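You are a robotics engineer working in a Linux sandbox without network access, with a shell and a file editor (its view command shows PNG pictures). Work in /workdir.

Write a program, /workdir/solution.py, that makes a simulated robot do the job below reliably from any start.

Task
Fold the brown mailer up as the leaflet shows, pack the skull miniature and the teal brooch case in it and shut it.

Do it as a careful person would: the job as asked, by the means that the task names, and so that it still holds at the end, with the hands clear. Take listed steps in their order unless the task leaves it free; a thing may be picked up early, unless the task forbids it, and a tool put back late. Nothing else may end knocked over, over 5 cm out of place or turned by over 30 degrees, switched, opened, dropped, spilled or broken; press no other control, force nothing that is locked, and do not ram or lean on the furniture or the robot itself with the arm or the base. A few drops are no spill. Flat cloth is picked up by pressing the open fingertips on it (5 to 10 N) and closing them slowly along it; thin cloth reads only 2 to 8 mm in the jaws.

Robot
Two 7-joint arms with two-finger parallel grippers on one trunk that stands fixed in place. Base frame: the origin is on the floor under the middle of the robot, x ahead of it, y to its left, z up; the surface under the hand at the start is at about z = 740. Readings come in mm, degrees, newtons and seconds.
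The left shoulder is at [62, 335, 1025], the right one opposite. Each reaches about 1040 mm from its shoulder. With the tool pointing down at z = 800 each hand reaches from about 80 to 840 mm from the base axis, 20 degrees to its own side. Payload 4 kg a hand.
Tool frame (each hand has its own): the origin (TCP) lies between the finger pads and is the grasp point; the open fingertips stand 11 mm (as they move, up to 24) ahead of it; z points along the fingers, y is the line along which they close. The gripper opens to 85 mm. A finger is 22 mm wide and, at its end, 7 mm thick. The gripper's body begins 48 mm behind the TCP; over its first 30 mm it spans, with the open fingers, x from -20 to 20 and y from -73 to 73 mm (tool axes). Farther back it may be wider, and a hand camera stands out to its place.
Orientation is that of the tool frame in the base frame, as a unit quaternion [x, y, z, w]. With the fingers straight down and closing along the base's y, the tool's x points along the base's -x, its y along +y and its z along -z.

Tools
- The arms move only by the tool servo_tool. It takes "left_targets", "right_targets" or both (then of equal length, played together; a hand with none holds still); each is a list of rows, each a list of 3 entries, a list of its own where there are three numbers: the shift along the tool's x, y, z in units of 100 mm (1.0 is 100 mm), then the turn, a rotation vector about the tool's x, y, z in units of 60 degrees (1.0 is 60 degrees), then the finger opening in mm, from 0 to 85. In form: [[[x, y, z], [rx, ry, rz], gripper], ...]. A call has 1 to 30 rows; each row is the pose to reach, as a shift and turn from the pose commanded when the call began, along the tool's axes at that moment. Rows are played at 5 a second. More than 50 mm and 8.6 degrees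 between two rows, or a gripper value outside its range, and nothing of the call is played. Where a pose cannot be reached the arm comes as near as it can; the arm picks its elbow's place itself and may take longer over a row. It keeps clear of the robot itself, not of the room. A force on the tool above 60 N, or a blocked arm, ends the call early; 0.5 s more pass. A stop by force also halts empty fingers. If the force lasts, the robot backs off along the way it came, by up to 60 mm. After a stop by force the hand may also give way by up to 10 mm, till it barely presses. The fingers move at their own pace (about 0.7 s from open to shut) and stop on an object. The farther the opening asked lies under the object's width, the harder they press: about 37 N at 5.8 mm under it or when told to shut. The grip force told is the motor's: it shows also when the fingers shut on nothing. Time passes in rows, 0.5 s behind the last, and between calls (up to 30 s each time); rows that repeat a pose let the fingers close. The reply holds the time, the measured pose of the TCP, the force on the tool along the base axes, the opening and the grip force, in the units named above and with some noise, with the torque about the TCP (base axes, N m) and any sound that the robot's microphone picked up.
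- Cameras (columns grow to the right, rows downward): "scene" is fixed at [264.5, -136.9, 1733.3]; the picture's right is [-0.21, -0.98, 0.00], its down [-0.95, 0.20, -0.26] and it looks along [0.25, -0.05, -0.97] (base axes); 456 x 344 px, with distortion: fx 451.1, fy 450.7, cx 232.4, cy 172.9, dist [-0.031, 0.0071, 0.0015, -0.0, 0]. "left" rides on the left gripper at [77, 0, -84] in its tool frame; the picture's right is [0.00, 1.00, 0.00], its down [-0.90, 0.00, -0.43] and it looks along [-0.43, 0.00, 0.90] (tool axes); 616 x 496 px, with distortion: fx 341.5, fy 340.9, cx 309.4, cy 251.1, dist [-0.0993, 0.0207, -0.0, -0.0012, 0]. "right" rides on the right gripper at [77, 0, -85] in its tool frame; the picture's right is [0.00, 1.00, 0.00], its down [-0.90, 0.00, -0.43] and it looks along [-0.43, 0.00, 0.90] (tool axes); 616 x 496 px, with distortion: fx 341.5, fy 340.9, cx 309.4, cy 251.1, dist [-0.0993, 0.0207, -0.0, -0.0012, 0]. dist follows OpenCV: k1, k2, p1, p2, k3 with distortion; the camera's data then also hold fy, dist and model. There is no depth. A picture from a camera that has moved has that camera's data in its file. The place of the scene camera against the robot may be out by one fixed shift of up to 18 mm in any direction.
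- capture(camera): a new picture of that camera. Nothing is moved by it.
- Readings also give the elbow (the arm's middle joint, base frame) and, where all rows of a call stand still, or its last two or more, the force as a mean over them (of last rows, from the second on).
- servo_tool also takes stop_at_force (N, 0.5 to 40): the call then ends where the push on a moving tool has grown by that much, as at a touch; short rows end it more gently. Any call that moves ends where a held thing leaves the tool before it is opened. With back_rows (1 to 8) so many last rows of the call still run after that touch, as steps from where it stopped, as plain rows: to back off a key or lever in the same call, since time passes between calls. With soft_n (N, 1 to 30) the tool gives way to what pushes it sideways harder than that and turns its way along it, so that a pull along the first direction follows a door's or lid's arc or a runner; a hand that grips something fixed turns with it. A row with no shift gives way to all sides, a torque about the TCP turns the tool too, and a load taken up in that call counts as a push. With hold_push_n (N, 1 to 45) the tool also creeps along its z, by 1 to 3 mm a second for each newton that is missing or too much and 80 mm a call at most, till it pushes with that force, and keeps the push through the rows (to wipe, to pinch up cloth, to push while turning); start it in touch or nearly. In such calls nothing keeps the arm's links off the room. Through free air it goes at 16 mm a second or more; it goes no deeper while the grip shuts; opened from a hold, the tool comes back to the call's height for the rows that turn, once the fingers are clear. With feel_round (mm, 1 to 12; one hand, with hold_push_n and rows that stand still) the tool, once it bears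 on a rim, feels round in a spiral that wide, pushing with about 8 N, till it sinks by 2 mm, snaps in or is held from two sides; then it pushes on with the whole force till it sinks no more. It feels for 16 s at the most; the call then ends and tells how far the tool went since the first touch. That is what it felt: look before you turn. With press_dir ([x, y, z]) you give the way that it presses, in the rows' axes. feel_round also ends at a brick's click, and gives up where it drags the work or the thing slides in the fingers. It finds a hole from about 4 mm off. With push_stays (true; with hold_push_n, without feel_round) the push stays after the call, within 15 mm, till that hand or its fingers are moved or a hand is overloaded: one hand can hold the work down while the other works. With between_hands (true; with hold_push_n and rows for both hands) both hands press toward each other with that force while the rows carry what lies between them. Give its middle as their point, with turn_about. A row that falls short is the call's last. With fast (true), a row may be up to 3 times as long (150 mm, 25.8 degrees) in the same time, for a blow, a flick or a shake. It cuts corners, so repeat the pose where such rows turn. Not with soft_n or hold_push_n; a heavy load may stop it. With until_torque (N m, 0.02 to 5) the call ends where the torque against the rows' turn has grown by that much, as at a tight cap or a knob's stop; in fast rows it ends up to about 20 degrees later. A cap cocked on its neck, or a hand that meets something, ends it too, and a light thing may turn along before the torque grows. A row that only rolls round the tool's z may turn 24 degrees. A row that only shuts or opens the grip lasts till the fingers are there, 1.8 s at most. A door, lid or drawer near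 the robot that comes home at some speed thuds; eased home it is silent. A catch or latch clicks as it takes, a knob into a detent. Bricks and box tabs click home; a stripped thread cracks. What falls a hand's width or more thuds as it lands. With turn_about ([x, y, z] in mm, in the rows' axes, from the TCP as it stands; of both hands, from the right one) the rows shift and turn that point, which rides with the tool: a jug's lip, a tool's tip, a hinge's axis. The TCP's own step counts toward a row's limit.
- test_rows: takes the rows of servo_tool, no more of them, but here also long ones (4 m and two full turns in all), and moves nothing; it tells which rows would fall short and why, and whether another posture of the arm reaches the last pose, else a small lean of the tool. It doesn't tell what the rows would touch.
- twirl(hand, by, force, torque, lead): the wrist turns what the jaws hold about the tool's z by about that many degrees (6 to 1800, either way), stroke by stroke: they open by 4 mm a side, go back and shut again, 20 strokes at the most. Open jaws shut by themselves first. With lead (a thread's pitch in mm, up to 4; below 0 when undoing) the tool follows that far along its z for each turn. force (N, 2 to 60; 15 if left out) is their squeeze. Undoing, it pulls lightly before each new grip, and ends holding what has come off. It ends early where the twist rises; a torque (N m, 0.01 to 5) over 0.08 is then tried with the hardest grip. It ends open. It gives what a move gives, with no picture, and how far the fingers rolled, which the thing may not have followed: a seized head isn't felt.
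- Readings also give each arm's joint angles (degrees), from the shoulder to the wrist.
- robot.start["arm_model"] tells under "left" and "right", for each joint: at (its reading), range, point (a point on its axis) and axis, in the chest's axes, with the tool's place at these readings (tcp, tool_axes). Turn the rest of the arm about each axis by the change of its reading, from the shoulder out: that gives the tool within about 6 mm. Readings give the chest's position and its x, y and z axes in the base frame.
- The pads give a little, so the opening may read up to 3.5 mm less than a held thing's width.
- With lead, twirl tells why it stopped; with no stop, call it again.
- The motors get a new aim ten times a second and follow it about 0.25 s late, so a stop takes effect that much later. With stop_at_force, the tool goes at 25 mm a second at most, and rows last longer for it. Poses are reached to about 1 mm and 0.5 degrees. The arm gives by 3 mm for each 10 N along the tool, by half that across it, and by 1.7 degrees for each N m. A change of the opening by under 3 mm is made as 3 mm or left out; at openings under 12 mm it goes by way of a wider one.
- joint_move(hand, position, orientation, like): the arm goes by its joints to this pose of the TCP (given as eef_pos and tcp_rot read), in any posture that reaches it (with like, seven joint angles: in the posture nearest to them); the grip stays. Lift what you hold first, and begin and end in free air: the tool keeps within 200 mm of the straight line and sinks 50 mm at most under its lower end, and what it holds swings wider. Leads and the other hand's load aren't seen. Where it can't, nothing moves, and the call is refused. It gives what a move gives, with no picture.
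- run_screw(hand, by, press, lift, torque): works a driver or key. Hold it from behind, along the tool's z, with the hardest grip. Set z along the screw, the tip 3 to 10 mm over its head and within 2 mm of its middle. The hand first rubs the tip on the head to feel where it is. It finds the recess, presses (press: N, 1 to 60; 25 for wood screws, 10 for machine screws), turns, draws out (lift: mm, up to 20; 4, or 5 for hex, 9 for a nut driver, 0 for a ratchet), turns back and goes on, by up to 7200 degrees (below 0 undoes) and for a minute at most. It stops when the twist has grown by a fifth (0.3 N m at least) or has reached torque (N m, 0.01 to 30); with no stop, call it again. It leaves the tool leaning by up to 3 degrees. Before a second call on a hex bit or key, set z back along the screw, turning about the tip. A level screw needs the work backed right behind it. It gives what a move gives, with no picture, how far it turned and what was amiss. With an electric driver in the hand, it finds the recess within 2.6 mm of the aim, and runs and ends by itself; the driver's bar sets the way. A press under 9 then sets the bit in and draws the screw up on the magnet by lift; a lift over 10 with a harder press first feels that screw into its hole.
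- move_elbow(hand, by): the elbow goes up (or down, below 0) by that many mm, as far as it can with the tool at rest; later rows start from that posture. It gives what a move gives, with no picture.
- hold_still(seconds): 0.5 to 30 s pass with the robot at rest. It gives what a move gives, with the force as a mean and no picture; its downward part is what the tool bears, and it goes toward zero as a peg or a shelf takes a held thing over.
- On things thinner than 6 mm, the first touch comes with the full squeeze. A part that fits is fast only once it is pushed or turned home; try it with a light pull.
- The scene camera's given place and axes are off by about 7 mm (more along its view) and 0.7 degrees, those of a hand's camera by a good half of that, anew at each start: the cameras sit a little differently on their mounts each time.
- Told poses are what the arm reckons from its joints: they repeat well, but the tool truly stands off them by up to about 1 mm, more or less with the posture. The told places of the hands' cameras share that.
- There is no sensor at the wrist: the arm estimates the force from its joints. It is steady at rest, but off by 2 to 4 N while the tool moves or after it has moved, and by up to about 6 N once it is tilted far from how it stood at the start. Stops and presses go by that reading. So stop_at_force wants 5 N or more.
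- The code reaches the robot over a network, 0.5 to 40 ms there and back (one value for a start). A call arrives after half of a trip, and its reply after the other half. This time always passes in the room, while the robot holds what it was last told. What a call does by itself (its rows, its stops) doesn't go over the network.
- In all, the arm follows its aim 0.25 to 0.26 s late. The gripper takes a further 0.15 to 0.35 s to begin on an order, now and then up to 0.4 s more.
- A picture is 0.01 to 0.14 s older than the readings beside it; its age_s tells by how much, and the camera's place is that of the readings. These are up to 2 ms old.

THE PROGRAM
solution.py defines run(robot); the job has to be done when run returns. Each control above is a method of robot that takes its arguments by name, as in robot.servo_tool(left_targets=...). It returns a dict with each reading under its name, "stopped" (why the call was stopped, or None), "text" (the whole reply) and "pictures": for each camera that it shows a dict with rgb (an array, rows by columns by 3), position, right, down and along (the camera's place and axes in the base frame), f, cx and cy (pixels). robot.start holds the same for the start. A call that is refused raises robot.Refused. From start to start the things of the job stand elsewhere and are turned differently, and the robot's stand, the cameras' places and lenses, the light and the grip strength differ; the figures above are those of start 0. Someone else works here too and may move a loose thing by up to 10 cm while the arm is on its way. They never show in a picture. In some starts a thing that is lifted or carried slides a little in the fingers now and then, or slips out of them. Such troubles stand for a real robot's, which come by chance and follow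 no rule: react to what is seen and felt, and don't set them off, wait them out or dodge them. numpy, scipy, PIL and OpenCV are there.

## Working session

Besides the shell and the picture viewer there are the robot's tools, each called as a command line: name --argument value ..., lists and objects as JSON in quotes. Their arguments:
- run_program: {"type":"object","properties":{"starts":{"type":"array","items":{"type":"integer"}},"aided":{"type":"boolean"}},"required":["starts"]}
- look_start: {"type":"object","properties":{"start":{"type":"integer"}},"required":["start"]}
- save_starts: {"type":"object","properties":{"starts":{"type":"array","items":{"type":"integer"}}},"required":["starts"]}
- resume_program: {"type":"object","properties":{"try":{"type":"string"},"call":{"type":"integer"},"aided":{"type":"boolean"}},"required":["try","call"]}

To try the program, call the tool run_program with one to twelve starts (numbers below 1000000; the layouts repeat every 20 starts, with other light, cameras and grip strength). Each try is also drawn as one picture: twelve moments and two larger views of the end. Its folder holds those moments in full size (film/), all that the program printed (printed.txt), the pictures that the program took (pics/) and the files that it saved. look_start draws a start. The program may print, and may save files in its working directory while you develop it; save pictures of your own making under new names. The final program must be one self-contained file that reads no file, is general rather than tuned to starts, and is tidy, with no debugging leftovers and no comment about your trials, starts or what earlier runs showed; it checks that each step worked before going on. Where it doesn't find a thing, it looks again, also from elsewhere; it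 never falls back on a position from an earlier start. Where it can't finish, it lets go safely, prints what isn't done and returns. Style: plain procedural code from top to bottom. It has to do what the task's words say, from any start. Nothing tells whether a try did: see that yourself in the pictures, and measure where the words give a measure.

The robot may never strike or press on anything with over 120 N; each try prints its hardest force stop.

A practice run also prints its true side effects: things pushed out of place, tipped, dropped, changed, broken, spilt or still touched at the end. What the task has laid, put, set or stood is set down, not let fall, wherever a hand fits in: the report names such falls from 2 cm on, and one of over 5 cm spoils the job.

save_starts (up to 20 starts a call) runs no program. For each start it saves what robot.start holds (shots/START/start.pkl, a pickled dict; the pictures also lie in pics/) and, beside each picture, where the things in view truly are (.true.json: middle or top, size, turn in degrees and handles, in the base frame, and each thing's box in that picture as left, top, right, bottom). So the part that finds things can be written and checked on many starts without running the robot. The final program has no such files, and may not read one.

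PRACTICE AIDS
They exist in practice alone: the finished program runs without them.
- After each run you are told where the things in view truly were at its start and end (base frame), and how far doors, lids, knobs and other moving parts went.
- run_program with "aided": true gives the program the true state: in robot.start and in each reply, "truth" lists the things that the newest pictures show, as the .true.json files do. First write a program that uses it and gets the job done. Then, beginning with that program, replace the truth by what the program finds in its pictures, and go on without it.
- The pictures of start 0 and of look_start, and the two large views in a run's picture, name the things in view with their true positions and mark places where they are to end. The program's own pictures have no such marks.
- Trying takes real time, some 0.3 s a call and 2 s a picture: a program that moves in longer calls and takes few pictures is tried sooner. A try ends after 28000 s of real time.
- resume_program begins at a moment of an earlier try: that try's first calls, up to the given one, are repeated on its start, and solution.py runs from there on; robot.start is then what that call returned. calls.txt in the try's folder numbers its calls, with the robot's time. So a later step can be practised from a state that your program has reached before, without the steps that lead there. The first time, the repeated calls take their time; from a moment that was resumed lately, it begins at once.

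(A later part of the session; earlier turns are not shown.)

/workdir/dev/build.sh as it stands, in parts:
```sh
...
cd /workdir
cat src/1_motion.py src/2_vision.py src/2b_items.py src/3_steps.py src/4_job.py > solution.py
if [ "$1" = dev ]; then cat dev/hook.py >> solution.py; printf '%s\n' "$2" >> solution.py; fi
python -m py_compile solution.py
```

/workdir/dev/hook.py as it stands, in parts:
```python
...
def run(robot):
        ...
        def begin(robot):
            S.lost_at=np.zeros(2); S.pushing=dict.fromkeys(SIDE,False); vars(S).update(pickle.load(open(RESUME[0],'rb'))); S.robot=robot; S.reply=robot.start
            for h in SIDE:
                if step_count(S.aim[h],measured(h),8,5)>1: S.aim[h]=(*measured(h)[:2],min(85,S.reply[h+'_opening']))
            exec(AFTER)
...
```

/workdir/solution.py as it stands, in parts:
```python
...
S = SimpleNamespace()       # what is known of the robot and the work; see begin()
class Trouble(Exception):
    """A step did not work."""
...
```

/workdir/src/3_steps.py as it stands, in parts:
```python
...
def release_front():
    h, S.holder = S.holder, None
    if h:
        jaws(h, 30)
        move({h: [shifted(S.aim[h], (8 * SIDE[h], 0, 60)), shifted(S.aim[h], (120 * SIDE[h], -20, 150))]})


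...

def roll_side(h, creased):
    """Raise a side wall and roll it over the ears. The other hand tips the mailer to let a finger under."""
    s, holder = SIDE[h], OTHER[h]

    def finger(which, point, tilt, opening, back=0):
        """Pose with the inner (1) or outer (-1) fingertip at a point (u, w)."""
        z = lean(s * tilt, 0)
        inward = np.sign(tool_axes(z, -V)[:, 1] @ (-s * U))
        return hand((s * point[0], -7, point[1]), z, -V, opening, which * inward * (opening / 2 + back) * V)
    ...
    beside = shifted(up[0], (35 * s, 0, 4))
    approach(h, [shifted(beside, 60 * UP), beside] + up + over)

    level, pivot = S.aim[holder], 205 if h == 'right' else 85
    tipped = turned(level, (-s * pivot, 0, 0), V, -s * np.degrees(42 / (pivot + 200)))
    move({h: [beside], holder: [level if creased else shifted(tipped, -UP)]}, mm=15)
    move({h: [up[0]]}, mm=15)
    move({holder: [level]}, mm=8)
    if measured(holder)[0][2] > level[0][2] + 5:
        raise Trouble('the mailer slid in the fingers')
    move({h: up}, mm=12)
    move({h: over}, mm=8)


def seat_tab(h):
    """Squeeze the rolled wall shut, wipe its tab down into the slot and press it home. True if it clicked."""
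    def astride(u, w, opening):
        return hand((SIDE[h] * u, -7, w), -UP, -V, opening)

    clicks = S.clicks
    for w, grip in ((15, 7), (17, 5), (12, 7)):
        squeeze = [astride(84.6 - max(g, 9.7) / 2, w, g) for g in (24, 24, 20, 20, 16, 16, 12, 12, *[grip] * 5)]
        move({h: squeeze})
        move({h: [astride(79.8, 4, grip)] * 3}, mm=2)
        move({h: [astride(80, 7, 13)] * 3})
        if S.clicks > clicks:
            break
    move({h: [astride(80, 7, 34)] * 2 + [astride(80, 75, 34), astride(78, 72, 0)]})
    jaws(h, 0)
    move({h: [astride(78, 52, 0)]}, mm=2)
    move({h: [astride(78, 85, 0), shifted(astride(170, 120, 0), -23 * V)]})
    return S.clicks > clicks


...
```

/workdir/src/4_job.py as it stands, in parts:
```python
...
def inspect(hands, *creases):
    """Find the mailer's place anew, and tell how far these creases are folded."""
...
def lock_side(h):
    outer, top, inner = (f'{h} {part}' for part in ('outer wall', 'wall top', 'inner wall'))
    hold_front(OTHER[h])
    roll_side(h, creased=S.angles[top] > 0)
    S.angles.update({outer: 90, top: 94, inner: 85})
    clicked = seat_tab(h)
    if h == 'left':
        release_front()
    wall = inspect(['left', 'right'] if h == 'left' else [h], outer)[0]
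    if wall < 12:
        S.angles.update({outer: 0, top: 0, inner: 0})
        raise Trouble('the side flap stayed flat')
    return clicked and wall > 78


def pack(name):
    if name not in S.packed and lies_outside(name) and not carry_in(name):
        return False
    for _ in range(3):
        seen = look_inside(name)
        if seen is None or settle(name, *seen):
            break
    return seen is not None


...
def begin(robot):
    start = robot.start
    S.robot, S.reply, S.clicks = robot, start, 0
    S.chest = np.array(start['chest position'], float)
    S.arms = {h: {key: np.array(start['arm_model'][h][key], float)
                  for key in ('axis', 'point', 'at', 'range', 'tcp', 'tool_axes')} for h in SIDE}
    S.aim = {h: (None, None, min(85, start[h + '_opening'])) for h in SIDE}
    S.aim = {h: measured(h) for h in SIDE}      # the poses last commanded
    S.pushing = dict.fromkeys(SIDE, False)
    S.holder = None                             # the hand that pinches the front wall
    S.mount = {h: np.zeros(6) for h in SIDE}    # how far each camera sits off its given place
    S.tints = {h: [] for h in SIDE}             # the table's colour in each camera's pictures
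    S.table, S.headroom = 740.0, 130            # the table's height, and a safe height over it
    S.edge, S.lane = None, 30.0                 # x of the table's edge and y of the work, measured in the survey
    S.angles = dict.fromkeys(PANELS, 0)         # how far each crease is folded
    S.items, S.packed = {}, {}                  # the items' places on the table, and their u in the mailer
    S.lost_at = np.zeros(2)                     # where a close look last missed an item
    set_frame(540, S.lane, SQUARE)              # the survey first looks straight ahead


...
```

View /workdir/runs/069_start14666/film.png

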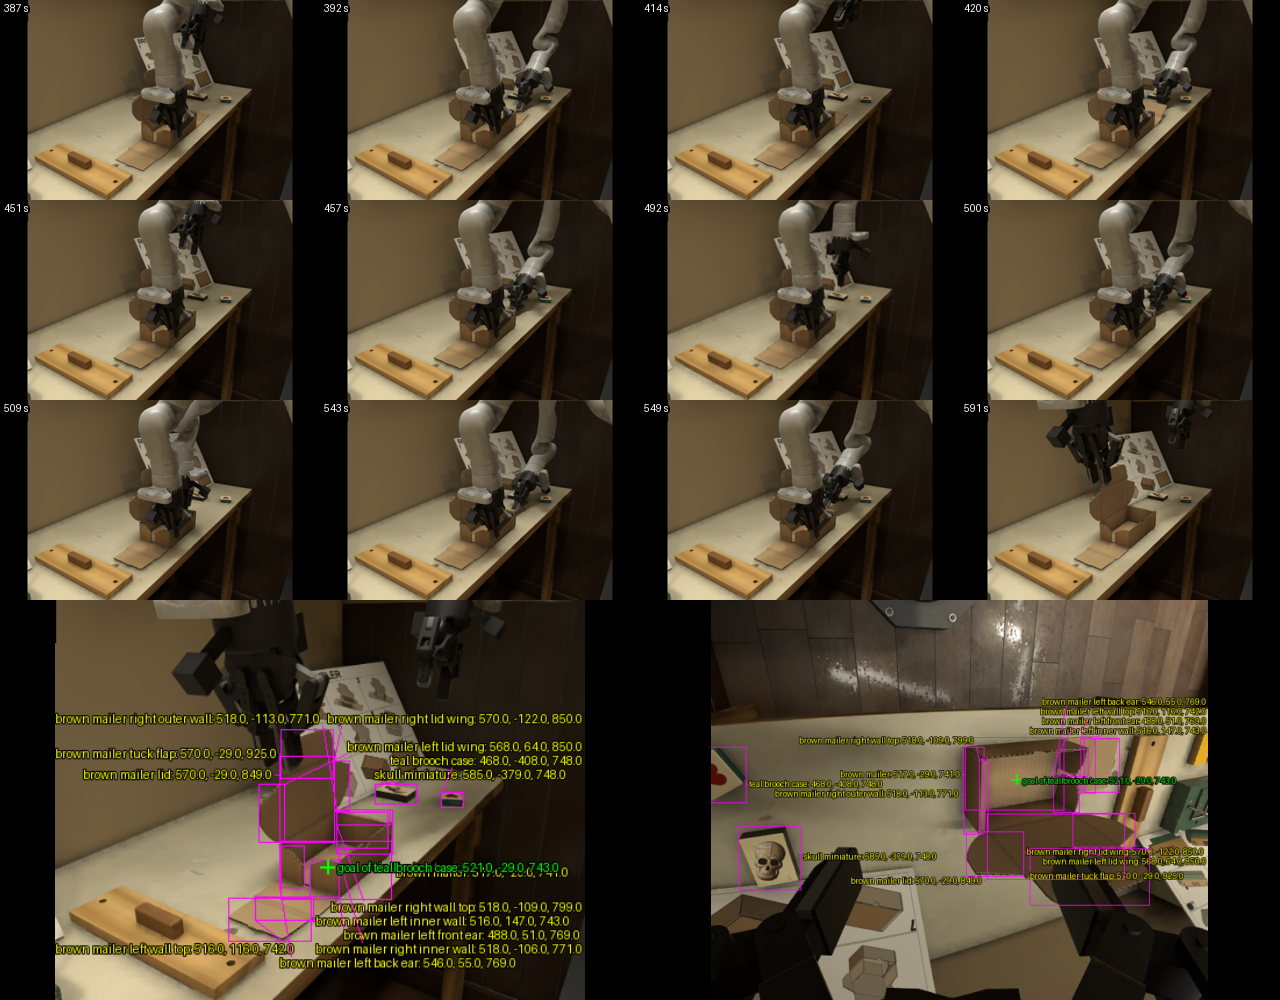

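```bash
cd /workdir; grep -h -o -E "[LR]OW=-?[0-9]+/-?[0-9a-z]+" runs/0[4-6]*/log.txt | sed 's/[LR]OW=//' | sort | uniq -c | sort -k2 -n | awk '{printf "%s x%s; ",$2,$1}'; echo; grep -B1 -h "FAILED" runs/0[3-6]*/log.txt | grep -v "^--" | cut -c1-140 | tail -70
```

```text
-4/nan x4; 16/nan x1; 20/nan x1; 48/nan x1; 72/nan x2; 88/90 x1; 88/nan x3; 90/90 x17; 90/nan x29; 92/90 x10; 94/90 x1; 
    237 [510.8  64.6 -90.5] [ 0.8 -0.4 -0.5] [92, 90] ROW=48/nan
  FAILED 237
    250 [511.   64.1 -90.7] [ 0.  -1.9 -0.7] [104, 106] ROW=16/nan
  FAILED 250
    263 [511.   63.8 -90.6] [ 1.  -3.2 -0.6] [95, 96] ROW=20/nan
  FAILED 263
    293 [529.1  66.4 -86.2] [ 2.1 -0.6 -0.2] [120, 120] L=74/76 TF=104/101
  FAILED 293
    276 [514.6  17.  -90. ] [ 1.6  1.  -0. ] [234, 230] L=-2/-0 TF=50/48 LW=100/99 RW=50/104
  FAILED 276
    303 [524.5  25.1 -88.4] [   3.5 -146.9    0.6] [34, 12] L=24/-1 TF=-2/51 LW=58/103 RW=102/103
  FAILED 303
      picked 232 False 85.2
  FAILED 232
      picked 239 False 85.2
  FAILED 239
      picked 246 False 85.2
  FAILED 246
      picked 253 False 85.2
  FAILED 253
      picked 260 False 85.2
  FAILED 260
      picked 267 False 85.2
  FAILED 267
    257 [513.4 -36.2 -90.6] [ 4.4  0.8 -0.6] [119, 119] LOW=-4/nan
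  FAILED 257
    285 [517.5 -36.6 -90.7] [4.5 0.4 0.3] [113, 114] LOW=-4/nan
  FAILED 285
    313 [521.7 -37.3 -90.9] [4.7 0.7 0.1] [103, 103] LOW=-4/nan
  FAILED 313
      274 skull 55 0.79 None ([509.0, -165.0, 748.0], -98.0)
  FAILED 274
    346 [494.2  71.5 -81.4] [1.2 1.5 0.6] [110, 110] L=38/33 TF=24/56
  FAILED 346
      24 skull 55 0.77 None ([507.0, -156.0, 748.0], -90.0)
  FAILED 24
      47 skull 55 0.79 None ([483.0, -36.0, 765.0], 3.0)
  FAILED 47
      23 skull 55 0.75 None ([511.0, -109.0, 748.0], -90.0)
  FAILED 23
      48 skull 55 0.71 None ([512.0, -41.0, 748.0], -91.0)
  FAILED 48
      picked 60 False 0.0
  FAILED 60
    148 [511.7 108.3 -94.2] [ 1.7  2.3 -0.2] [211, 208] L=84/79 TF=96/99
  FAILED 148
    166 [512.5 108.9 -93.9] [1.5 2.9 0.1] [215, 217] L=80/80 TF=100/98
  FAILED 166
    183 [513.1 108.2 -94.4] [ 1.1  2.2 -0.4] [212, 212] L=80/80 TF=100/98
  FAILED 183
    76 [514.5  84.7 -92.9] [ 1.5  2.7 -0.9] [209, 208] L=90/79 TF=86/99
  FAILED 76
    93 [514.8  85.2 -92.8] [ 1.8  2.2 -0.8] [214, 214] L=90/79 TF=90/99
  FAILED 93
      283 skull 55 0.61 None ([512.0, -128.0, 748.0], -89.0)
  FAILED 283
      238 teal  55 0.02 None ([488.0, -340.0, 748.0], -180.0)
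  FAILED 238
      picked 242 False 85.0
  FAILED 242
    29 [516.  -33.7 -90. ] [ 1.  -2.7  0. ] [76, 86] ROW=-4/nan
  FAILED 29
    42 [517.  -27.  -89.4] [-1.   2.   0.6] [69, 69] ROW=72/nan
  FAILED 42
    69 [517.  -27.5 -89.4] [0.  2.5 0.6] [76, 64] ROW=72/nan
  FAILED 69
    96 [517.1 -30.9 -89.4] [ 0.1 -1.9 -0.4] [73, 74] ROW=90/nan
  FAILED 96
    123 [517.1 -31.3 -89.4] [ 0.1 -2.3 -0.4] [84, 96] ROW=90/nan
  FAILED 123
```

```bash
cd /workdir; grep -l "LOW=-4" runs/*/log.txt; grep -l "ROW=16" runs/*/log.txt; f=$(grep -l "LOW=-4" runs/*/log.txt|head -1); grep -A14 "lock the right" $f | cut -c1-200; ls runs | sed 's/_.*//' | uniq -c | tail -32 | tr '\n' ' '
```

```text
runs/058_start54/log.txt
runs/051_start5/log.txt
== lock the right side call 212 t 423.1 clock 1007
  ! 220 ['heard: click']
    227 [509.  -34.9 -90.3] [ 4.   1.1 -0.3] [53, 53] ROW=90/nan
== lock the left side call 227 t 456.0 clock 1123
    257 [513.4 -36.2 -90.6] [ 4.4  0.8 -0.6] [119, 119] LOW=-4/nan
  FAILED 257
    285 [517.5 -36.6 -90.7] [4.5 0.4 0.3] [113, 114] LOW=-4/nan
  FAILED 285
    313 [521.7 -37.3 -90.9] [4.7 0.7 0.1] [103, 103] LOW=-4/nan
  FAILED 313
end t 637.2 clock 1587
      1 037       1 038       1 039       1 040       1 041       1 042       1 043       1 044       4 045       4 046       4 047      10 049       4 050       4 051       1 052       1 053       1 054       1 055       1 056       1 057       8 058       1 059       8 060       1 061       1 062       1 063       1 064       8 065      10 066      10 067       1 068       1 069 
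```

```bash
cd /workdir; python - <<'E'
p='src/4_job.py'; s=open(p).read()
old=s[s.index("    clicked = seat_tab(h)"):s.index("def pack(name):")]
new='''    if seat_tab(h):
        S.clicked.add(h)
    if h == 'left':
        release_front()
    wall = inspect(['left', 'right'] if h == 'left' else [h], outer)[0]
    if wall < 6:
        S.angles.update({outer: 0, top: 0, inner: 0})
        raise Trouble('the side flap stayed flat')
    return h in S.clicked and wall > 65


'''
s=s.replace(old,new)
old="""    S.items, S.packed = {}, {} """
new="""    S.clicked = set()                           # the sides whose tab was heard to go home
    S.items, S.packed = {}, {} """
assert s.count(old)==1; s=s.replace(old,new)
open(p,'w').write(s)
p='dev/hook.py'; s=open(p).read()
s=s.replace("S.lost_at=np.zeros(2); S.pushing","S.clicked=set(); S.lost_at=np.zeros(2); S.pushing"); open(p,'w').write(s)
E
cat > dev/exp_flat.py <<'E'

# the slide check is skipped, so that the flat-flap check has to catch it
import inspect as _i
_src=open('/workdir/src/3_steps.py').read()
_a=_src.index('def roll_side'); _b=_src.index('def seat_tab')
exec(_src[_a:_b].replace('level[0][2] + 5','level[0][2] + 500'))
E
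sed -i '/^import inspect/d' dev/exp_flat.py
dev/r.sh 065_start60 175 'lock the right side' 'pack the teal brooch case' exp_flat.py "$(cat /tmp/after2.txt)"; tail -7 solution.py
```

```text
# the slide check is skipped, so that the flat-flap check has to catch it
_src=open('/workdir/src/3_steps.py').read()
_a=_src.index('def roll_side'); _b=_src.index('def seat_tab')
exec(_src[_a:_b].replace('level[0][2] + 5','level[0][2] + 500'))
AFTER="""S.lane=-36;set_frame(516,-33,-90);S.tints={h:[] for h in SIDE};S.mount={h:np.zeros(6) for h in SIDE};S.aim['left']=(*measured('left')[:2],0)"""
RESUME=('/workdir/runs/065_start60/state_175.pkl','lock the right side')
```

resume_program --try "067_start14666" --call 183 --aided true

```text
start 14666: the program ran to its end; ended at 534 s after 73 calls; force stops 0; side effects: none; picture: runs/070_start14666/film.png
truly, at the start (base frame, mm): brown mailer middle [514.0, -21.0, 741.0], turned -78.0 degrees; skull miniature middle [500.0, -289.0, 748.0], turned 171.0 degrees; brown mailer inside top [518.0, -20.0, 743.0], turned -78.0 degrees; teal brooch case middle [468.0, -408.0, 748.0], turned 24.0 degrees; brown mailer left back ear middle [570.0, 95.0, 741.0], turned to 0.0 degrees (shut 90.0, open 0.0); brown mailer left outer wall middle [491.0, 89.0, 741.0], turned to -0.0 degrees (shut 90.0, open 0.0); brown mailer back wall middle [593.0, -5.0, 741.0], turned to -0.0 degrees (shut 90.0, open 0.0); brown mailer left wall top middle [484.0, 121.0, 741.0], turned to -0.0 degrees (shut 90.0, open 0.0); brown mailer left inner wall middle [478.0, 152.0, 741.0], turned to -0.0 degrees (shut 90.0, open 0.0); brown mailer left lid wing middle [651.0, 102.0, 741.0], turned to 0.0 degrees (shut 90.0, open 0.0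); brown mailer left front ear middle [415.0, 63.0, 741.0], turned to -0.0 degrees (shut 90.0, open 0.0); brown mailer lid middle [670.0, 11.0, 741.0], turned to -0.0 degrees (shut 90.0, open 0.0); brown mailer front wall middle [435.0, -37.0, 741.0], turned to 0.0 degrees (shut 90.0, open 0.0); brown mailer right back ear middle [612.0, -105.0, 741.0], turned to 0.0 degrees (shut 90.0, open 0.0); brown mailer right outer wall middle [536.0, -131.0, 741.0], turned to -0.0 degrees (shut 90.0, open 0.0); brown mailer right inner wall middle [549.0, -194.0, 741.0], turned to -0.0 degrees (shut 90.0, open 0.0)
truly, at the end (base frame, mm): brown mailer middle [520.0, -32.0, 741.0], turned -89.0 degrees; skull miniature middle [585.0, -379.0, 748.0], turned 90.0 degrees; brown mailer inside top [524.0, -32.0, 743.0], turned -89.0 degrees; teal brooch case middle [468.0, -408.0, 748.0], turned 24.0 degrees; brown mailer left lid wing middle [570.0, 62.0, 850.0], turned to 1.1 degrees (shut 90.0, open 0.0); brown mailer right lid wing middle [572.0, -124.0, 850.0], turned to 1.2 degrees (shut 90.0, open 0.0); brown mailer tuck flap middle [572.0, -31.0, 925.0], turned to -0.0 degrees (shut 90.0, open 0.0); brown mailer left wall top middle [519.0, 48.0, 799.0], turned to 94.4 degrees (shut 90.0, open 0.0); brown mailer right wall top middle [520.0, -112.0, 799.0], turned to 94.3 degrees (shut 90.0, open 0.0); brown mailer lid middle [572.0, -31.0, 849.0], turned to 0.6 degrees (shut 90.0, open 0.0); brown mailer left outer wall middle [519.0, 52.0, 771.0], turned to 89.5 degrees (shut 90.0, open 0.0); brown mailer right outer wall middle [520.0, -115.0, 771.0], turned to 89.5 degrees (shut 90.0, open 0.0); brown mailer left inner wall middle [519.0, 45.0, 771.0], turned to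 84.9 degrees (shut 90.0, open 0.0); brown mailer right inner wall middle [520.0, -108.0, 771.0], turned to 85.0 degrees (shut 90.0, open 0.0); brown mailer left back ear middle [548.0, 49.0, 769.0], turned to 89.4 degrees (shut 90.0, open 0.0); brown mailer right back ear middle [550.0, -112.0, 769.0], turned to 89.4 degrees (shut 90.0, open 0.0)
truly, parts that move: brown mailer left back ear turns from 90 (shut) to 0 (open) degrees: 0 at the start, 0 to 89.8 on the way, 89.4 at the end; brown mailer left outer wall turns from 90 (shut) to 0 (open) degrees: -0 at the start, -0 to 90.3 on the way, 89.5 at the end; brown mailer back wall turns from 90 (shut) to 0 (open) degrees: -0 at the start, -0 to 90.4 on the way, 89.3 at the end; brown mailer left wall top turns from 90 (shut) to 0 (open) degrees: -0 at the start, -0 to 99.1 on the way, 94.4 at the end; brown mailer left inner wall turns from 90 (shut) to 0 (open) degrees: -0 at the start, -0 to 108 on the way, 84.9 at the end; brown mailer left lid wing turns from 90 (shut) to 0 (open) degrees: 0 at the start, 0 to 1.2 on the way, 1.1 at the end; brown mailer left front ear turns from 90 (shut) to 0 (open) degrees: -0 at the start, -0 to 89.8 on the way, 89.4 at the end; brown mailer lid turns from 90 (shut) to 0 (open) degrees: -0 at the start, -0 to 1.3 on the way, 0.6 at the end
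Trouble: the side flap stayed flat
Once more: lock the right side.
```

```bash
cd /workdir; dev/build.sh final; cp solution.py /tmp/final_c.py; diff /tmp/final_b.py solution.py; awk 'length>120' solution.py | wc -l; python -m pyflakes solution.py 2>&1 | head; cat src/2b_items.py | cut -c1-160 | head -150
```

```text
896a897,898
>     if measured(holder)[0][2] > level[0][2] + 5:
>         raise Trouble('the mailer slid in the fingers')
1317a1320
>     outer, top, inner = (f'{h} {part}' for part in ('outer wall', 'wall top', 'inner wall'))
1319,1321c1322,1325
<     roll_side(h, creased=S.angles[h + ' wall top'] > 0)
<     expect(**{h + '_outer_wall': 90, h + '_wall_top': 94, h + '_inner_wall': 85})
<     clicked = seat_tab(h)
---
>     roll_side(h, creased=S.angles[top] > 0)
>     S.angles.update({outer: 90, top: 94, inner: 85})
>     if seat_tab(h):
>         S.clicked.add(h)
1324,1325c1328,1332
<     wall = inspect(['left', 'right'] if h == 'left' else [h], h + ' outer wall')[0]
<     return clicked and wall > 78
---
>     wall = inspect(['left', 'right'] if h == 'left' else [h], outer)[0]
>     if wall < 6:
>         S.angles.update({outer: 0, top: 0, inner: 0})
>         raise Trouble('the side flap stayed flat')
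>     return h in S.clicked and wall > 65
1407a1415
>     S.clicked = set()                           # the sides whose tab was heard to go home
1421,1422c1429,1430
<          ('lock the right side', lock_side, ('right',), 3),
<          ('lock the left side', lock_side, ('left',), 3),
---
>          ('lock the right side', lock_side, ('right',), 5),
>          ('lock the left side', lock_side, ('left',), 5),
0
python3.13: No module named pyflakes


# ---------------------------------------------------------------- seeing the items

ITEM_HEIGHT = 17
ITEMS = {'teal brooch case': SimpleNamespace(width=45, length=45, period=90, berth=-27),
         'skull miniature': SimpleNamespace(width=50, length=75, period=180, berth=33)}


def match_item(view, name, middle, yaw, reach, step, height, shaded):
    """Best fit of an item's top, so turned: a light rectangle with a red heart or a brown skull."""
    def mean(layer, size):
        return cv2.blur(layer, tuple(2 * int(mm / step / 2) + 1 for mm in size[::-1]))

    ticks = np.arange(-reach - 60, reach + 60, step)
    local = np.dstack([*np.meshgrid(ticks, ticks, indexing='ij'), np.full((len(ticks),) * 2, height)])
    grid = placed((*middle, yaw), local)
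    pixels = project(view, grid)
    light, warm, red = (sample(layer, pixels, -3) for layer in (view.light, view.warm, view.red))
    size, sides = np.array([ITEMS[name].width, ITEMS[name].length]), []
    for axis, rise in enumerate(np.gradient(cv2.GaussianBlur(light, (0, 0), 1 / step), step)):
        edge = mean(rise / (np.abs(rise) + 0.04), 0.85 * size * (np.arange(2) != axis))
        sides += [s * np.roll(edge, s * round(size[axis] / 2 / step), axis) for s in (1, -1)]
    emblem = mean(light, size - 4) - mean(light, size * 0.45)
    if name == 'teal brooch case':
        likeness = ramp(mean(red, size * 0.4) - mean(red, size - 4), 0, 0.25)
    else:
        likeness = ramp(emblem, 0, 0.2) * ramp(mean(warm, size - 4), -0.1, 0.2) * ramp(mean(red, size * 0.4), 0.3, 0.2)
    outline = 2 * np.mean(sides, 0) if shaded else np.mean(sides, 0) + np.min(sides, 0)
    score = outline * likeness * (np.abs(local[..., :2]).max(2) <= reach)
    cell = np.unravel_index(score.argmax(), score.shape)
    return score[cell], np.r_[grid[cell][:2], yaw]


def find_item(views, name, middle, reach, least=0.9, height=ITEM_HEIGHT, shaded=False):
    """An item's place (x, y, turn of its short side) near a point, or None. In shade a side may not show."""
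    def best(view, middle, yaws, reach, step):
        matches = [match_item(view, name, middle, yaw, reach, step, height, shaded) for yaw in yaws]
        return max(matches, key=lambda match: match[0])

    fits = []
    for view in views:
        _, place = best(view, middle, np.arange(0, ITEMS[name].period, 6), reach, 2.5)
        fits.append(best(view, place[:2], place[2] + np.arange(-5, 6), 4, 0.5))
    score, place = max(fits, key=lambda fit: fit[0])
    return place if score > least else None
```

run_program --starts '[14666,21006,22101,23204,24305,25407,26509,27610,28712,29814,30916,31018]' --aided false

```text
start 14666: the program ran to its end; ended at 683 s after 333 calls; force stops 0; side effects: none; picture: runs/071_start14666/film.png
truly, at the start (base frame, mm): brown mailer middle [514.0, -21.0, 741.0], turned -78.0 degrees; skull miniature middle [500.0, -289.0, 748.0], turned 171.0 degrees; brown mailer inside top [518.0, -20.0, 743.0], turned -78.0 degrees; teal brooch case middle [468.0, -408.0, 748.0], turned 24.0 degrees; brown mailer left back ear middle [570.0, 95.0, 741.0], turned to 0.0 degrees (shut 90.0, open 0.0); brown mailer left outer wall middle [491.0, 89.0, 741.0], turned to -0.0 degrees (shut 90.0, open 0.0); brown mailer back wall middle [593.0, -5.0, 741.0], turned to -0.0 degrees (shut 90.0, open 0.0); brown mailer left wall top middle [484.0, 121.0, 741.0], turned to -0.0 degrees (shut 90.0, open 0.0); brown mailer left inner wall middle [478.0, 152.0, 741.0], turned to -0.0 degrees (shut 90.0, open 0.0); brown mailer left lid wing middle [651.0, 102.0, 741.0], turned to 0.0 degrees (shut 90.0, open 0.0); brown mailer left front ear middle [415.0, 63.0, 741.0], turned to -0.0 degrees (shut 90.0, open 0.0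); brown mailer lid middle [670.0, 11.0, 741.0], turned to -0.0 degrees (shut 90.0, open 0.0); brown mailer front wall middle [435.0, -37.0, 741.0], turned to 0.0 degrees (shut 90.0, open 0.0); brown mailer right back ear middle [612.0, -105.0, 741.0], turned to 0.0 degrees (shut 90.0, open 0.0); brown mailer right outer wall middle [536.0, -131.0, 741.0], turned to -0.0 degrees (shut 90.0, open 0.0); brown mailer right inner wall middle [549.0, -194.0, 741.0], turned to -0.0 degrees (shut 90.0, open 0.0)
truly, at the end (base frame, mm): brown mailer middle [514.0, -31.0, 741.0], turned -92.0 degrees; brown mailer left wall top middle [517.0, 50.0, 799.0], turned to 93.7 degrees (shut 90.0, open 0.0); brown mailer right wall top middle [511.0, -111.0, 799.0], turned to 90.9 degrees (shut 90.0, open 0.0); brown mailer left lid wing middle [517.0, 38.0, 777.0], turned to 99.7 degrees (shut 90.0, open 0.0); brown mailer right lid wing middle [512.0, -98.0, 777.0], turned to 103.3 degrees (shut 90.0, open 0.0); brown mailer left outer wall middle [517.0, 53.0, 771.0], turned to 89.5 degrees (shut 90.0, open 0.0); brown mailer right outer wall middle [511.0, -114.0, 771.0], turned to 89.5 degrees (shut 90.0, open 0.0); brown mailer left inner wall middle [517.0, 46.0, 771.0], turned to 85.6 degrees (shut 90.0, open 0.0); brown mailer right inner wall middle [511.0, -107.0, 771.0], turned to 88.4 degrees (shut 90.0, open 0.0); brown mailer left front ear middle [487.0, 50.0, 769.0], turned to 89.4 degrees (shut 90.0, open 0.0); brown mailer lid middle [514.0, -31.0, 798.0], turned to 90.8 degrees (shut 90.0, open 0.0); brown mailer back wall middle [565.0, -32.0, 771.0], turned to 91.3 degrees (shut 90.0, open 0.0); brown mailer tuck flap middle [465.0, -29.0, 770.0], turned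 to 88.8 degrees (shut 90.0, open 0.0); brown mailer front wall middle [462.0, -29.0, 770.0], turned to 89.1 degrees (shut 90.0, open 0.0); press platen middle [598.0, 255.0, 761.0], turned 0.0 degrees; leaflet middle [721.0, -416.0, 873.0], turned -96.0 degrees
truly, parts that move: brown mailer left back ear turns from 90 (shut) to 0 (open) degrees: 0 at the start, -77.8 to 160.8 on the way, 89.5 at the end; brown mailer left outer wall turns from 90 (shut) to 0 (open) degrees: -0 at the start, -0 to 90.3 on the way, 89.5 at the end; brown mailer back wall turns from 90 (shut) to 0 (open) degrees: -0 at the start, -0 to 163.5 on the way, 91.3 at the end; brown mailer left wall top turns from 90 (shut) to 0 (open) degrees: -0 at the start, -0 to 99.2 on the way, 93.7 at the end; brown mailer left inner wall turns from 90 (shut) to 0 (open) degrees: -0 at the start, -0 to 109.3 on the way, 85.6 at the end; brown mailer left lid wing turns from 90 (shut) to 0 (open) degrees: 0 at the start, 0 to 172 on the way, 99.7 at the end; brown mailer left front ear turns from 90 (shut) to 0 (open) degrees: -0 at the start, -67.4 to 172 on the way, 89.4 at the end; brown mailer lid turns from 90 (shut) to 0 (open) degrees: -0 at the start, -1 to 90.8 on the way, 90.8 at the end
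The mailer is folded, packed and shut.

start 21006: the program ran to its end; ended at 664 s after 328 calls; force stops 0; side effects: none; picture: runs/071_start21006/film.png
truly, at the start (base frame, mm): brown mailer middle [514.0, -21.0, 741.0], turned -78.0 degrees; skull miniature middle [500.0, -289.0, 748.0], turned 171.0 degrees; brown mailer inside top [518.0, -20.0, 743.0], turned -78.0 degrees; teal brooch case middle [468.0, -408.0, 748.0], turned 24.0 degrees; brown mailer left front ear middle [415.0, 63.0, 741.0], turned to -0.0 degrees (shut 90.0, open 0.0); brown mailer left outer wall middle [491.0, 89.0, 741.0], turned to -0.0 degrees (shut 90.0, open 0.0); brown mailer left wall top middle [484.0, 121.0, 741.0], turned to -0.0 degrees (shut 90.0, open 0.0); brown mailer front wall middle [435.0, -37.0, 741.0], turned to 0.0 degrees (shut 90.0, open 0.0); brown mailer left inner wall middle [478.0, 152.0, 741.0], turned to -0.0 degrees (shut 90.0, open 0.0); brown mailer left back ear middle [570.0, 95.0, 741.0], turned to 0.0 degrees (shut 90.0, open 0.0); brown mailer back wall middle [593.0, -5.0, 741.0], turned to -0.0 degrees (shut 90.0, open 0.0); brown mailer right front ear middle [457.0, -137.0, 741.0], turned to -0.0 degrees (shut 90.0, open 0.0); brown mailer right outer wall middle [536.0, -131.0, 741.0], turned to -0.0 degrees (shut 90.0, open 0.0); brown mailer left lid wing middle [651.0, 102.0, 741.0], turned to 0.0 degrees (shut 90.0, open 0.0); brown mailer lid middle [670.0, 11.0, 741.0], turned to -0.0 degrees (shut 90.0, open 0.0); brown mailer right back ear middle [612.0, -105.0, 741.0], turned to 0.0 degrees (shut 90.0, open 0.0)
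truly, at the end (base frame, mm): brown mailer right wall top middle [510.0, -106.0, 799.0], turned to 91.5 degrees (shut 90.0, open 0.0); brown mailer left wall top middle [513.0, 55.0, 799.0], turned to 92.0 degrees (shut 90.0, open 0.0); brown mailer left lid wing middle [514.0, 43.0, 776.0], turned to 99.6 degrees (shut 90.0, open 0.0); brown mailer right lid wing middle [511.0, -93.0, 777.0], turned to 103.3 degrees (shut 90.0, open 0.0); brown mailer right outer wall middle [510.0, -109.0, 771.0], turned to 89.5 degrees (shut 90.0, open 0.0); brown mailer left outer wall middle [514.0, 58.0, 771.0], turned to 89.5 degrees (shut 90.0, open 0.0); brown mailer right inner wall middle [510.0, -102.0, 771.0], turned to 87.8 degrees (shut 90.0, open 0.0); brown mailer left inner wall middle [513.0, 51.0, 771.0], turned to 87.3 degrees (shut 90.0, open 0.0); brown mailer lid middle [512.0, -26.0, 797.0], turned to 91.3 degrees (shut 90.0, open 0.0); brown mailer back wall middle [563.0, -27.0, 771.0], turned to 91.3 degrees (shut 90.0, open 0.0); brown mailer tuck flap middle [463.0, -25.0, 769.0], turned to 88.2 degrees (shut 90.0, open 0.0); brown mailer front wall middle [460.0, -25.0, 770.0], turned to 89.1 degrees (shut 90.0, open 0.0); press platen middle [598.0, 255.0, 761.0], turned 0.0 degrees; leaflet middle [721.0, -416.0, 873.0], turned -96.0 degrees; yellow painting block middle [500.0, 440.0, 749.0], turned -90.0 degrees
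truly, parts that move: brown mailer left front ear turns from 90 (shut) to 0 (open) degrees: -0 at the start, -68.1 to 172 on the way, 89.4 at the end; brown mailer left outer wall turns from 90 (shut) to 0 (open) degrees: -0 at the start, -0 to 90.4 on the way, 89.5 at the end; brown mailer left wall top turns from 90 (shut) to 0 (open) degrees: -0 at the start, -0 to 99.4 on the way, 92 at the end; brown mailer front wall turns from 90 (shut) to 0 (open) degrees: 0 at the start, 0 to 157.9 on the way, 89.1 at the end; brown mailer left inner wall turns from 90 (shut) to 0 (open) degrees: -0 at the start, -0 to 110.1 on the way, 87.3 at the end; brown mailer left back ear turns from 90 (shut) to 0 (open) degrees: 0 at the start, -78.3 to 160.5 on the way, 89.5 at the end; brown mailer back wall turns from 90 (shut) to 0 (open) degrees: -0 at the start, -0 to 163.6 on the way, 91.3 at the end; brown mailer right front ear turns from 90 (shut) to 0 (open) degrees: -0 at the start, -57 to 170.5 on the way, 89.4 at the end
The mailer is folded, packed and shut.

start 22101: the program ran to its end; ended at 748 s after 392 calls; force stops 0; side effects: none; picture: runs/071_start22101/film.png
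truly, at the start (base frame, mm): brown mailer middle [624.0, -6.0, 741.0], turned -90.0 degrees; skull miniature middle [575.0, -276.0, 748.0], turned 144.0 degrees; brown mailer inside top [628.0, -6.0, 743.0], turned -90.0 degrees; teal brooch case middle [537.0, -388.0, 748.0], turned -15.0 degrees; leaflet middle [788.0, -354.0, 873.0], turned -88.0 degrees; brown mailer left front ear middle [546.0, 97.0, 741.0], turned to -0.0 degrees (shut 90.0, open 0.0); brown mailer front wall middle [544.0, -6.0, 741.0], turned to 0.0 degrees (shut 90.0, open 0.0); brown mailer left outer wall middle [625.0, 106.0, 741.0], turned to -0.0 degrees (shut 90.0, open 0.0); brown mailer left wall top middle [626.0, 139.0, 741.0], turned to -0.0 degrees (shut 90.0, open 0.0); brown mailer left inner wall middle [626.0, 170.0, 741.0], turned to -0.0 degrees (shut 90.0, open 0.0); brown mailer right inner wall middle [623.0, -183.0, 741.0], turned to -0.0 degrees (shut 90.0, open 0.0); press platen middle [598.0, 305.0, 761.0], turned 0.0 degrees; brown mailer right front ear middle [544.0, -108.0, 741.0], turned to -0.0 degrees (shut 90.0, open 0.0); brown mailer right wall top middle [623.0, -151.0, 741.0], turned to -0.0 degrees (shut 90.0, open 0.0); brown mailer left back ear middle [704.0, 95.0, 741.0], turned to 0.0 degrees (shut 90.0, open 0.0); brown mailer back wall middle [705.0, -7.0, 741.0], turned to -0.0 degrees (shut 90.0, open 0.0)
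truly, at the end (base frame, mm): brown mailer middle [480.0, 199.0, 741.0], turned -98.0 degrees; brown mailer left wall top middle [491.0, 279.0, 799.0], turned to 92.4 degrees (shut 90.0, open 0.0); brown mailer right wall top middle [469.0, 120.0, 799.0], turned to 92.2 degrees (shut 90.0, open 0.0); brown mailer left lid wing middle [491.0, 267.0, 777.0], turned to 98.5 degrees (shut 90.0, open 0.0); brown mailer right lid wing middle [472.0, 133.0, 778.0], turned to 103.3 degrees (shut 90.0, open 0.0); brown mailer left outer wall middle [492.0, 282.0, 771.0], turned to 89.5 degrees (shut 90.0, open 0.0); brown mailer right outer wall middle [469.0, 117.0, 771.0], turned to 89.5 degrees (shut 90.0, open 0.0); brown mailer left inner wall middle [491.0, 275.0, 771.0], turned to 86.9 degrees (shut 90.0, open 0.0); brown mailer right inner wall middle [470.0, 124.0, 771.0], turned to 87.1 degrees (shut 90.0, open 0.0); brown mailer lid middle [481.0, 199.0, 798.0], turned to 90.7 degrees (shut 90.0, open 0.0); press platen middle [598.0, 315.0, 761.0], turned -6.0 degrees; brown mailer back wall middle [531.0, 192.0, 771.0], turned to 91.0 degrees (shut 90.0, open 0.0); brown mailer tuck flap middle [432.0, 206.0, 771.0], turned to 88.9 degrees (shut 90.0, open 0.0); brown mailer front wall middle [429.0, 207.0, 770.0], turned to 89.4 degrees (shut 90.0, open 0.0); yellow painting block middle [500.0, 490.0, 749.0], turned -90.0 degrees; white painting block middle [500.0, 570.0, 749.0], turned -90.0 degrees
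truly, parts that move: brown mailer left front ear turns from 90 (shut) to 0 (open) degrees: -0 at the start, -65.3 to 169.9 on the way, 89.4 at the end; brown mailer front wall turns from 90 (shut) to 0 (open) degrees: 0 at the start, 0 to 157.1 on the way, 89.4 at the end; brown mailer left outer wall turns from 90 (shut) to 0 (open) degrees: -0 at the start, -0 to 90.3 on the way, 89.5 at the end; brown mailer left wall top turns from 90 (shut) to 0 (open) degrees: -0 at the start, -0 to 99.2 on the way, 92.4 at the end; brown mailer left inner wall turns from 90 (shut) to 0 (open) degrees: -0 at the start, -0 to 109.2 on the way, 86.9 at the end; brown mailer right inner wall turns from 90 (shut) to 0 (open) degrees: -0 at the start, -0 to 109.5 on the way, 87.1 at the end; brown mailer right front ear turns from 90 (shut) to 0 (open) degrees: -0 at the start, -54.1 to 172 on the way, 89.4 at the end; brown mailer right wall top turns from 90 (shut) to 0 (open) degrees: -0 at the start, -0.5 to 98.9 on the way, 92.2 at the end
The teal brooch case slipped from the fingers.
Once more: pack the teal brooch case.
Once more: pack the teal brooch case.
Trouble: the mailer is not to be seen
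Once more: pack the teal brooch case.
Trouble: a pose is out of reach
Once more: pack the teal brooch case.
The mailer is folded, packed and shut.

start 23204: the program ran to its end; ended at 659 s after 330 calls; force stops 0; side effects: none; picture: runs/071_start23204/film.png
truly, at the start (base frame, mm): brown mailer middle [514.0, 47.0, 741.0], turned -98.0 degrees; skull miniature middle [503.0, -239.0, 748.0], turned 139.0 degrees; brown mailer inside top [518.0, 46.0, 743.0], turned -98.0 degrees; teal brooch case middle [616.0, -188.0, 748.0], turned -43.0 degrees; brown mailer left wall top middle [534.0, 190.0, 741.0], turned to -0.0 degrees (shut 90.0, open 0.0); brown mailer left inner wall middle [538.0, 222.0, 741.0], turned to -0.0 degrees (shut 90.0, open 0.0); brown mailer left outer wall middle [529.0, 158.0, 741.0], turned to -0.0 degrees (shut 90.0, open 0.0); brown mailer left front ear middle [450.0, 159.0, 741.0], turned to -0.0 degrees (shut 90.0, open 0.0); brown mailer left back ear middle [606.0, 138.0, 741.0], turned to 0.0 degrees (shut 90.0, open 0.0); brown mailer front wall middle [435.0, 58.0, 741.0], turned to 0.0 degrees (shut 90.0, open 0.0); press platen middle [598.0, 355.0, 761.0], turned 0.0 degrees; brown mailer right inner wall middle [490.0, -128.0, 741.0], turned to -0.0 degrees (shut 90.0, open 0.0); leaflet middle [788.0, -298.0, 873.0], turned -90.0 degrees; brown mailer back wall middle [594.0, 36.0, 741.0], turned to -0.0 degrees (shut 90.0, open 0.0); brown mailer left lid wing middle [685.0, 117.0, 741.0], turned to 0.0 degrees (shut 90.0, open 0.0); brown mailer right wall top middle [494.0, -97.0, 741.0], turned to -0.0 degrees (shut 90.0, open 0.0)
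truly, at the end (base frame, mm): brown mailer left wall top middle [514.0, 156.0, 799.0], turned to 92.2 degrees (shut 90.0, open 0.0); brown mailer right wall top middle [507.0, -5.0, 799.0], turned to 92.2 degrees (shut 90.0, open 0.0); brown mailer left lid wing middle [514.0, 144.0, 776.0], turned to 98.7 degrees (shut 90.0, open 0.0); brown mailer left outer wall middle [514.0, 159.0, 771.0], turned to 89.5 degrees (shut 90.0, open 0.0); brown mailer right lid wing middle [509.0, 8.0, 777.0], turned to 103.3 degrees (shut 90.0, open 0.0); brown mailer right outer wall middle [507.0, -8.0, 771.0], turned to 89.5 degrees (shut 90.0, open 0.0); brown mailer left inner wall middle [513.0, 152.0, 771.0], turned to 87.1 degrees (shut 90.0, open 0.0); brown mailer right inner wall middle [507.0, -1.0, 771.0], turned to 87.1 degrees (shut 90.0, open 0.0); brown mailer left front ear middle [484.0, 157.0, 769.0], turned to 89.4 degrees (shut 90.0, open 0.0); brown mailer lid middle [511.0, 75.0, 797.0], turned to 91.3 degrees (shut 90.0, open 0.0); brown mailer back wall middle [561.0, 73.0, 771.0], turned to 91.3 degrees (shut 90.0, open 0.0); brown mailer tuck flap middle [462.0, 77.0, 769.0], turned to 88.2 degrees (shut 90.0, open 0.0); brown mailer front wall middle [459.0, 77.0, 770.0], turned to 89.1 degrees (shut 90.0, open 0.0); press platen middle [598.0, 355.0, 761.0], turned 0.0 degrees; leaflet middle [788.0, -298.0, 873.0], turned -90.0 degrees; yellow painting block middle [500.0, 540.0, 749.0], turned -90.0 degrees
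truly, parts that move: brown mailer left wall top turns from 90 (shut) to 0 (open) degrees: -0 at the start, -0 to 99.2 on the way, 92.2 at the end; brown mailer left inner wall turns from 90 (shut) to 0 (open) degrees: -0 at the start, -0 to 109.3 on the way, 87.1 at the end; brown mailer left outer wall turns from 90 (shut) to 0 (open) degrees: -0 at the start, -0 to 90.3 on the way, 89.5 at the end; brown mailer left front ear turns from 90 (shut) to 0 (open) degrees: -0 at the start, -64 to 172 on the way, 89.4 at the end; brown mailer left back ear turns from 90 (shut) to 0 (open) degrees: 0 at the start, -78.8 to 161.2 on the way, 89.5 at the end; brown mailer front wall turns from 90 (shut) to 0 (open) degrees: 0 at the start, 0 to 156.7 on the way, 89.1 at the end; brown mailer right inner wall turns from 90 (shut) to 0 (open) degrees: -0 at the start, -0 to 101.3 on the way, 87.1 at the end; brown mailer back wall turns from 90 (shut) to 0 (open) degrees: -0 at the start, -0 to 165.1 on the way, 91.3 at the end
The mailer is folded, packed and shut.

start 24305: the program ran to its end; ended at 686 s after 353 calls; force stops 0; side effects: none; picture: runs/071_start24305/film.png
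truly, at the start (base frame, mm): brown mailer middle [527.0, 42.0, 741.0], turned -57.0 degrees; skull miniature middle [568.0, -224.0, 748.0], turned -106.0 degrees; brown mailer inside top [531.0, 45.0, 743.0], turned -57.0 degrees; teal brooch case middle [479.0, -192.0, 748.0], turned 63.0 degrees; brown mailer left back ear middle [538.0, 171.0, 741.0], turned to 0.0 degrees (shut 90.0, open 0.0); brown mailer left wall top middle [448.0, 164.0, 741.0], turned to -0.0 degrees (shut 90.0, open 0.0); brown mailer left inner wall middle [431.0, 190.0, 741.0], turned to -0.0 degrees (shut 90.0, open 0.0); brown mailer left outer wall middle [466.0, 137.0, 741.0], turned to -0.0 degrees (shut 90.0, open 0.0); brown mailer left lid wing middle [610.0, 208.0, 741.0], turned to 0.0 degrees (shut 90.0, open 0.0); brown mailer back wall middle [595.0, 87.0, 741.0], turned to -0.0 degrees (shut 90.0, open 0.0); brown mailer left front ear middle [405.0, 85.0, 741.0], turned to -0.0 degrees (shut 90.0, open 0.0); press platen middle [598.0, 355.0, 761.0], turned 0.0 degrees; brown mailer lid middle [661.0, 130.0, 741.0], turned to -0.0 degrees (shut 90.0, open 0.0); brown mailer front wall middle [460.0, -1.0, 741.0], turned to 0.0 degrees (shut 90.0, open 0.0); brown mailer tuck flap middle [724.0, 171.0, 741.0], turned to -0.0 degrees (shut 90.0, open 0.0); leaflet middle [759.0, -313.0, 873.0], turned -99.0 degrees
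truly, at the end (base frame, mm): brown mailer middle [516.0, 64.0, 741.0], turned -92.0 degrees; brown mailer left wall top middle [518.0, 144.0, 799.0], turned to 91.5 degrees (shut 90.0, open 0.0); brown mailer right wall top middle [513.0, -17.0, 799.0], turned to 91.0 degrees (shut 90.0, open 0.0); brown mailer left lid wing middle [519.0, 132.0, 776.0], turned to 98.9 degrees (shut 90.0, open 0.0); brown mailer left outer wall middle [518.0, 147.0, 771.0], turned to 89.5 degrees (shut 90.0, open 0.0); brown mailer right lid wing middle [514.0, -4.0, 777.0], turned to 103.3 degrees (shut 90.0, open 0.0); brown mailer right outer wall middle [513.0, -20.0, 771.0], turned to 89.5 degrees (shut 90.0, open 0.0); brown mailer left inner wall middle [518.0, 140.0, 771.0], turned to 87.8 degrees (shut 90.0, open 0.0); brown mailer right inner wall middle [513.0, -13.0, 771.0], turned to 88.3 degrees (shut 90.0, open 0.0); brown mailer left front ear middle [489.0, 145.0, 769.0], turned to 89.4 degrees (shut 90.0, open 0.0); brown mailer lid middle [516.0, 64.0, 797.0], turned to 91.2 degrees (shut 90.0, open 0.0); brown mailer back wall middle [566.0, 62.0, 771.0], turned to 91.3 degrees (shut 90.0, open 0.0); brown mailer tuck flap middle [467.0, 65.0, 770.0], turned to 88.3 degrees (shut 90.0, open 0.0); brown mailer front wall middle [464.0, 65.0, 770.0], turned to 89.2 degrees (shut 90.0, open 0.0); press platen middle [598.0, 355.0, 761.0], turned 0.0 degrees; leaflet middle [759.0, -313.0, 873.0], turned -99.0 degrees
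truly, parts that move: brown mailer left back ear turns from 90 (shut) to 0 (open) degrees: 0 at the start, -78.5 to 161.5 on the way, 89.5 at the end; brown mailer left wall top turns from 90 (shut) to 0 (open) degrees: -0 at the start, -0 to 99.2 on the way, 91.5 at the end; brown mailer left inner wall turns from 90 (shut) to 0 (open) degrees: -0 at the start, -0 to 108.9 on the way, 87.8 at the end; brown mailer left outer wall turns from 90 (shut) to 0 (open) degrees: -0 at the start, -0 to 90.3 on the way, 89.5 at the end; brown mailer left lid wing turns from 90 (shut) to 0 (open) degrees: 0 at the start, 0 to 172 on the way, 98.9 at the end; brown mailer back wall turns from 90 (shut) to 0 (open) degrees: -0 at the start, -0 to 163.6 on the way, 91.3 at the end; brown mailer left front ear turns from 90 (shut) to 0 (open) degrees: -0 at the start, -68 to 172 on the way, 89.4 at the end; brown mailer lid turns from 90 (shut) to 0 (open) degrees: -0 at the start, -1 to 91.2 on the way, 91.2 at the end
The fingers missed the skull miniature.
Once more: pack the skull miniature.
The mailer is folded, packed and shut.

start 25407: the program ran to its end; ended at 630 s after 309 calls; force stops 0; side effects: none; picture: runs/071_start25407/film.png
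truly, at the start (base frame, mm): brown mailer middle [597.0, 99.0, 741.0], turned -94.0 degrees; skull miniature middle [571.0, -261.0, 748.0], turned 143.0 degrees; brown mailer inside top [601.0, 99.0, 743.0], turned -94.0 degrees; teal brooch case middle [553.0, -165.0, 748.0], turned 123.0 degrees; brown mailer left front ear middle [525.0, 207.0, 741.0], turned to -0.0 degrees (shut 90.0, open 0.0); brown mailer front wall middle [517.0, 105.0, 741.0], turned to 0.0 degrees (shut 90.0, open 0.0); brown mailer left outer wall middle [604.0, 212.0, 741.0], turned to -0.0 degrees (shut 90.0, open 0.0); brown mailer left wall top middle [607.0, 244.0, 741.0], turned to -0.0 degrees (shut 90.0, open 0.0); brown mailer left inner wall middle [609.0, 275.0, 741.0], turned to -0.0 degrees (shut 90.0, open 0.0); brown mailer right front ear middle [511.0, 3.0, 741.0], turned to -0.0 degrees (shut 90.0, open 0.0); brown mailer left back ear middle [683.0, 196.0, 741.0], turned to 0.0 degrees (shut 90.0, open 0.0); brown mailer back wall middle [677.0, 94.0, 741.0], turned to -0.0 degrees (shut 90.0, open 0.0); brown mailer right outer wall middle [589.0, -13.0, 741.0], turned to -0.0 degrees (shut 90.0, open 0.0); leaflet middle [771.0, -253.0, 873.0], turned -97.0 degrees; brown mailer right wall top middle [587.0, -45.0, 741.0], turned to -0.0 degrees (shut 90.0, open 0.0); brown mailer right back ear middle [668.0, -8.0, 741.0], turned to 0.0 degrees (shut 90.0, open 0.0)
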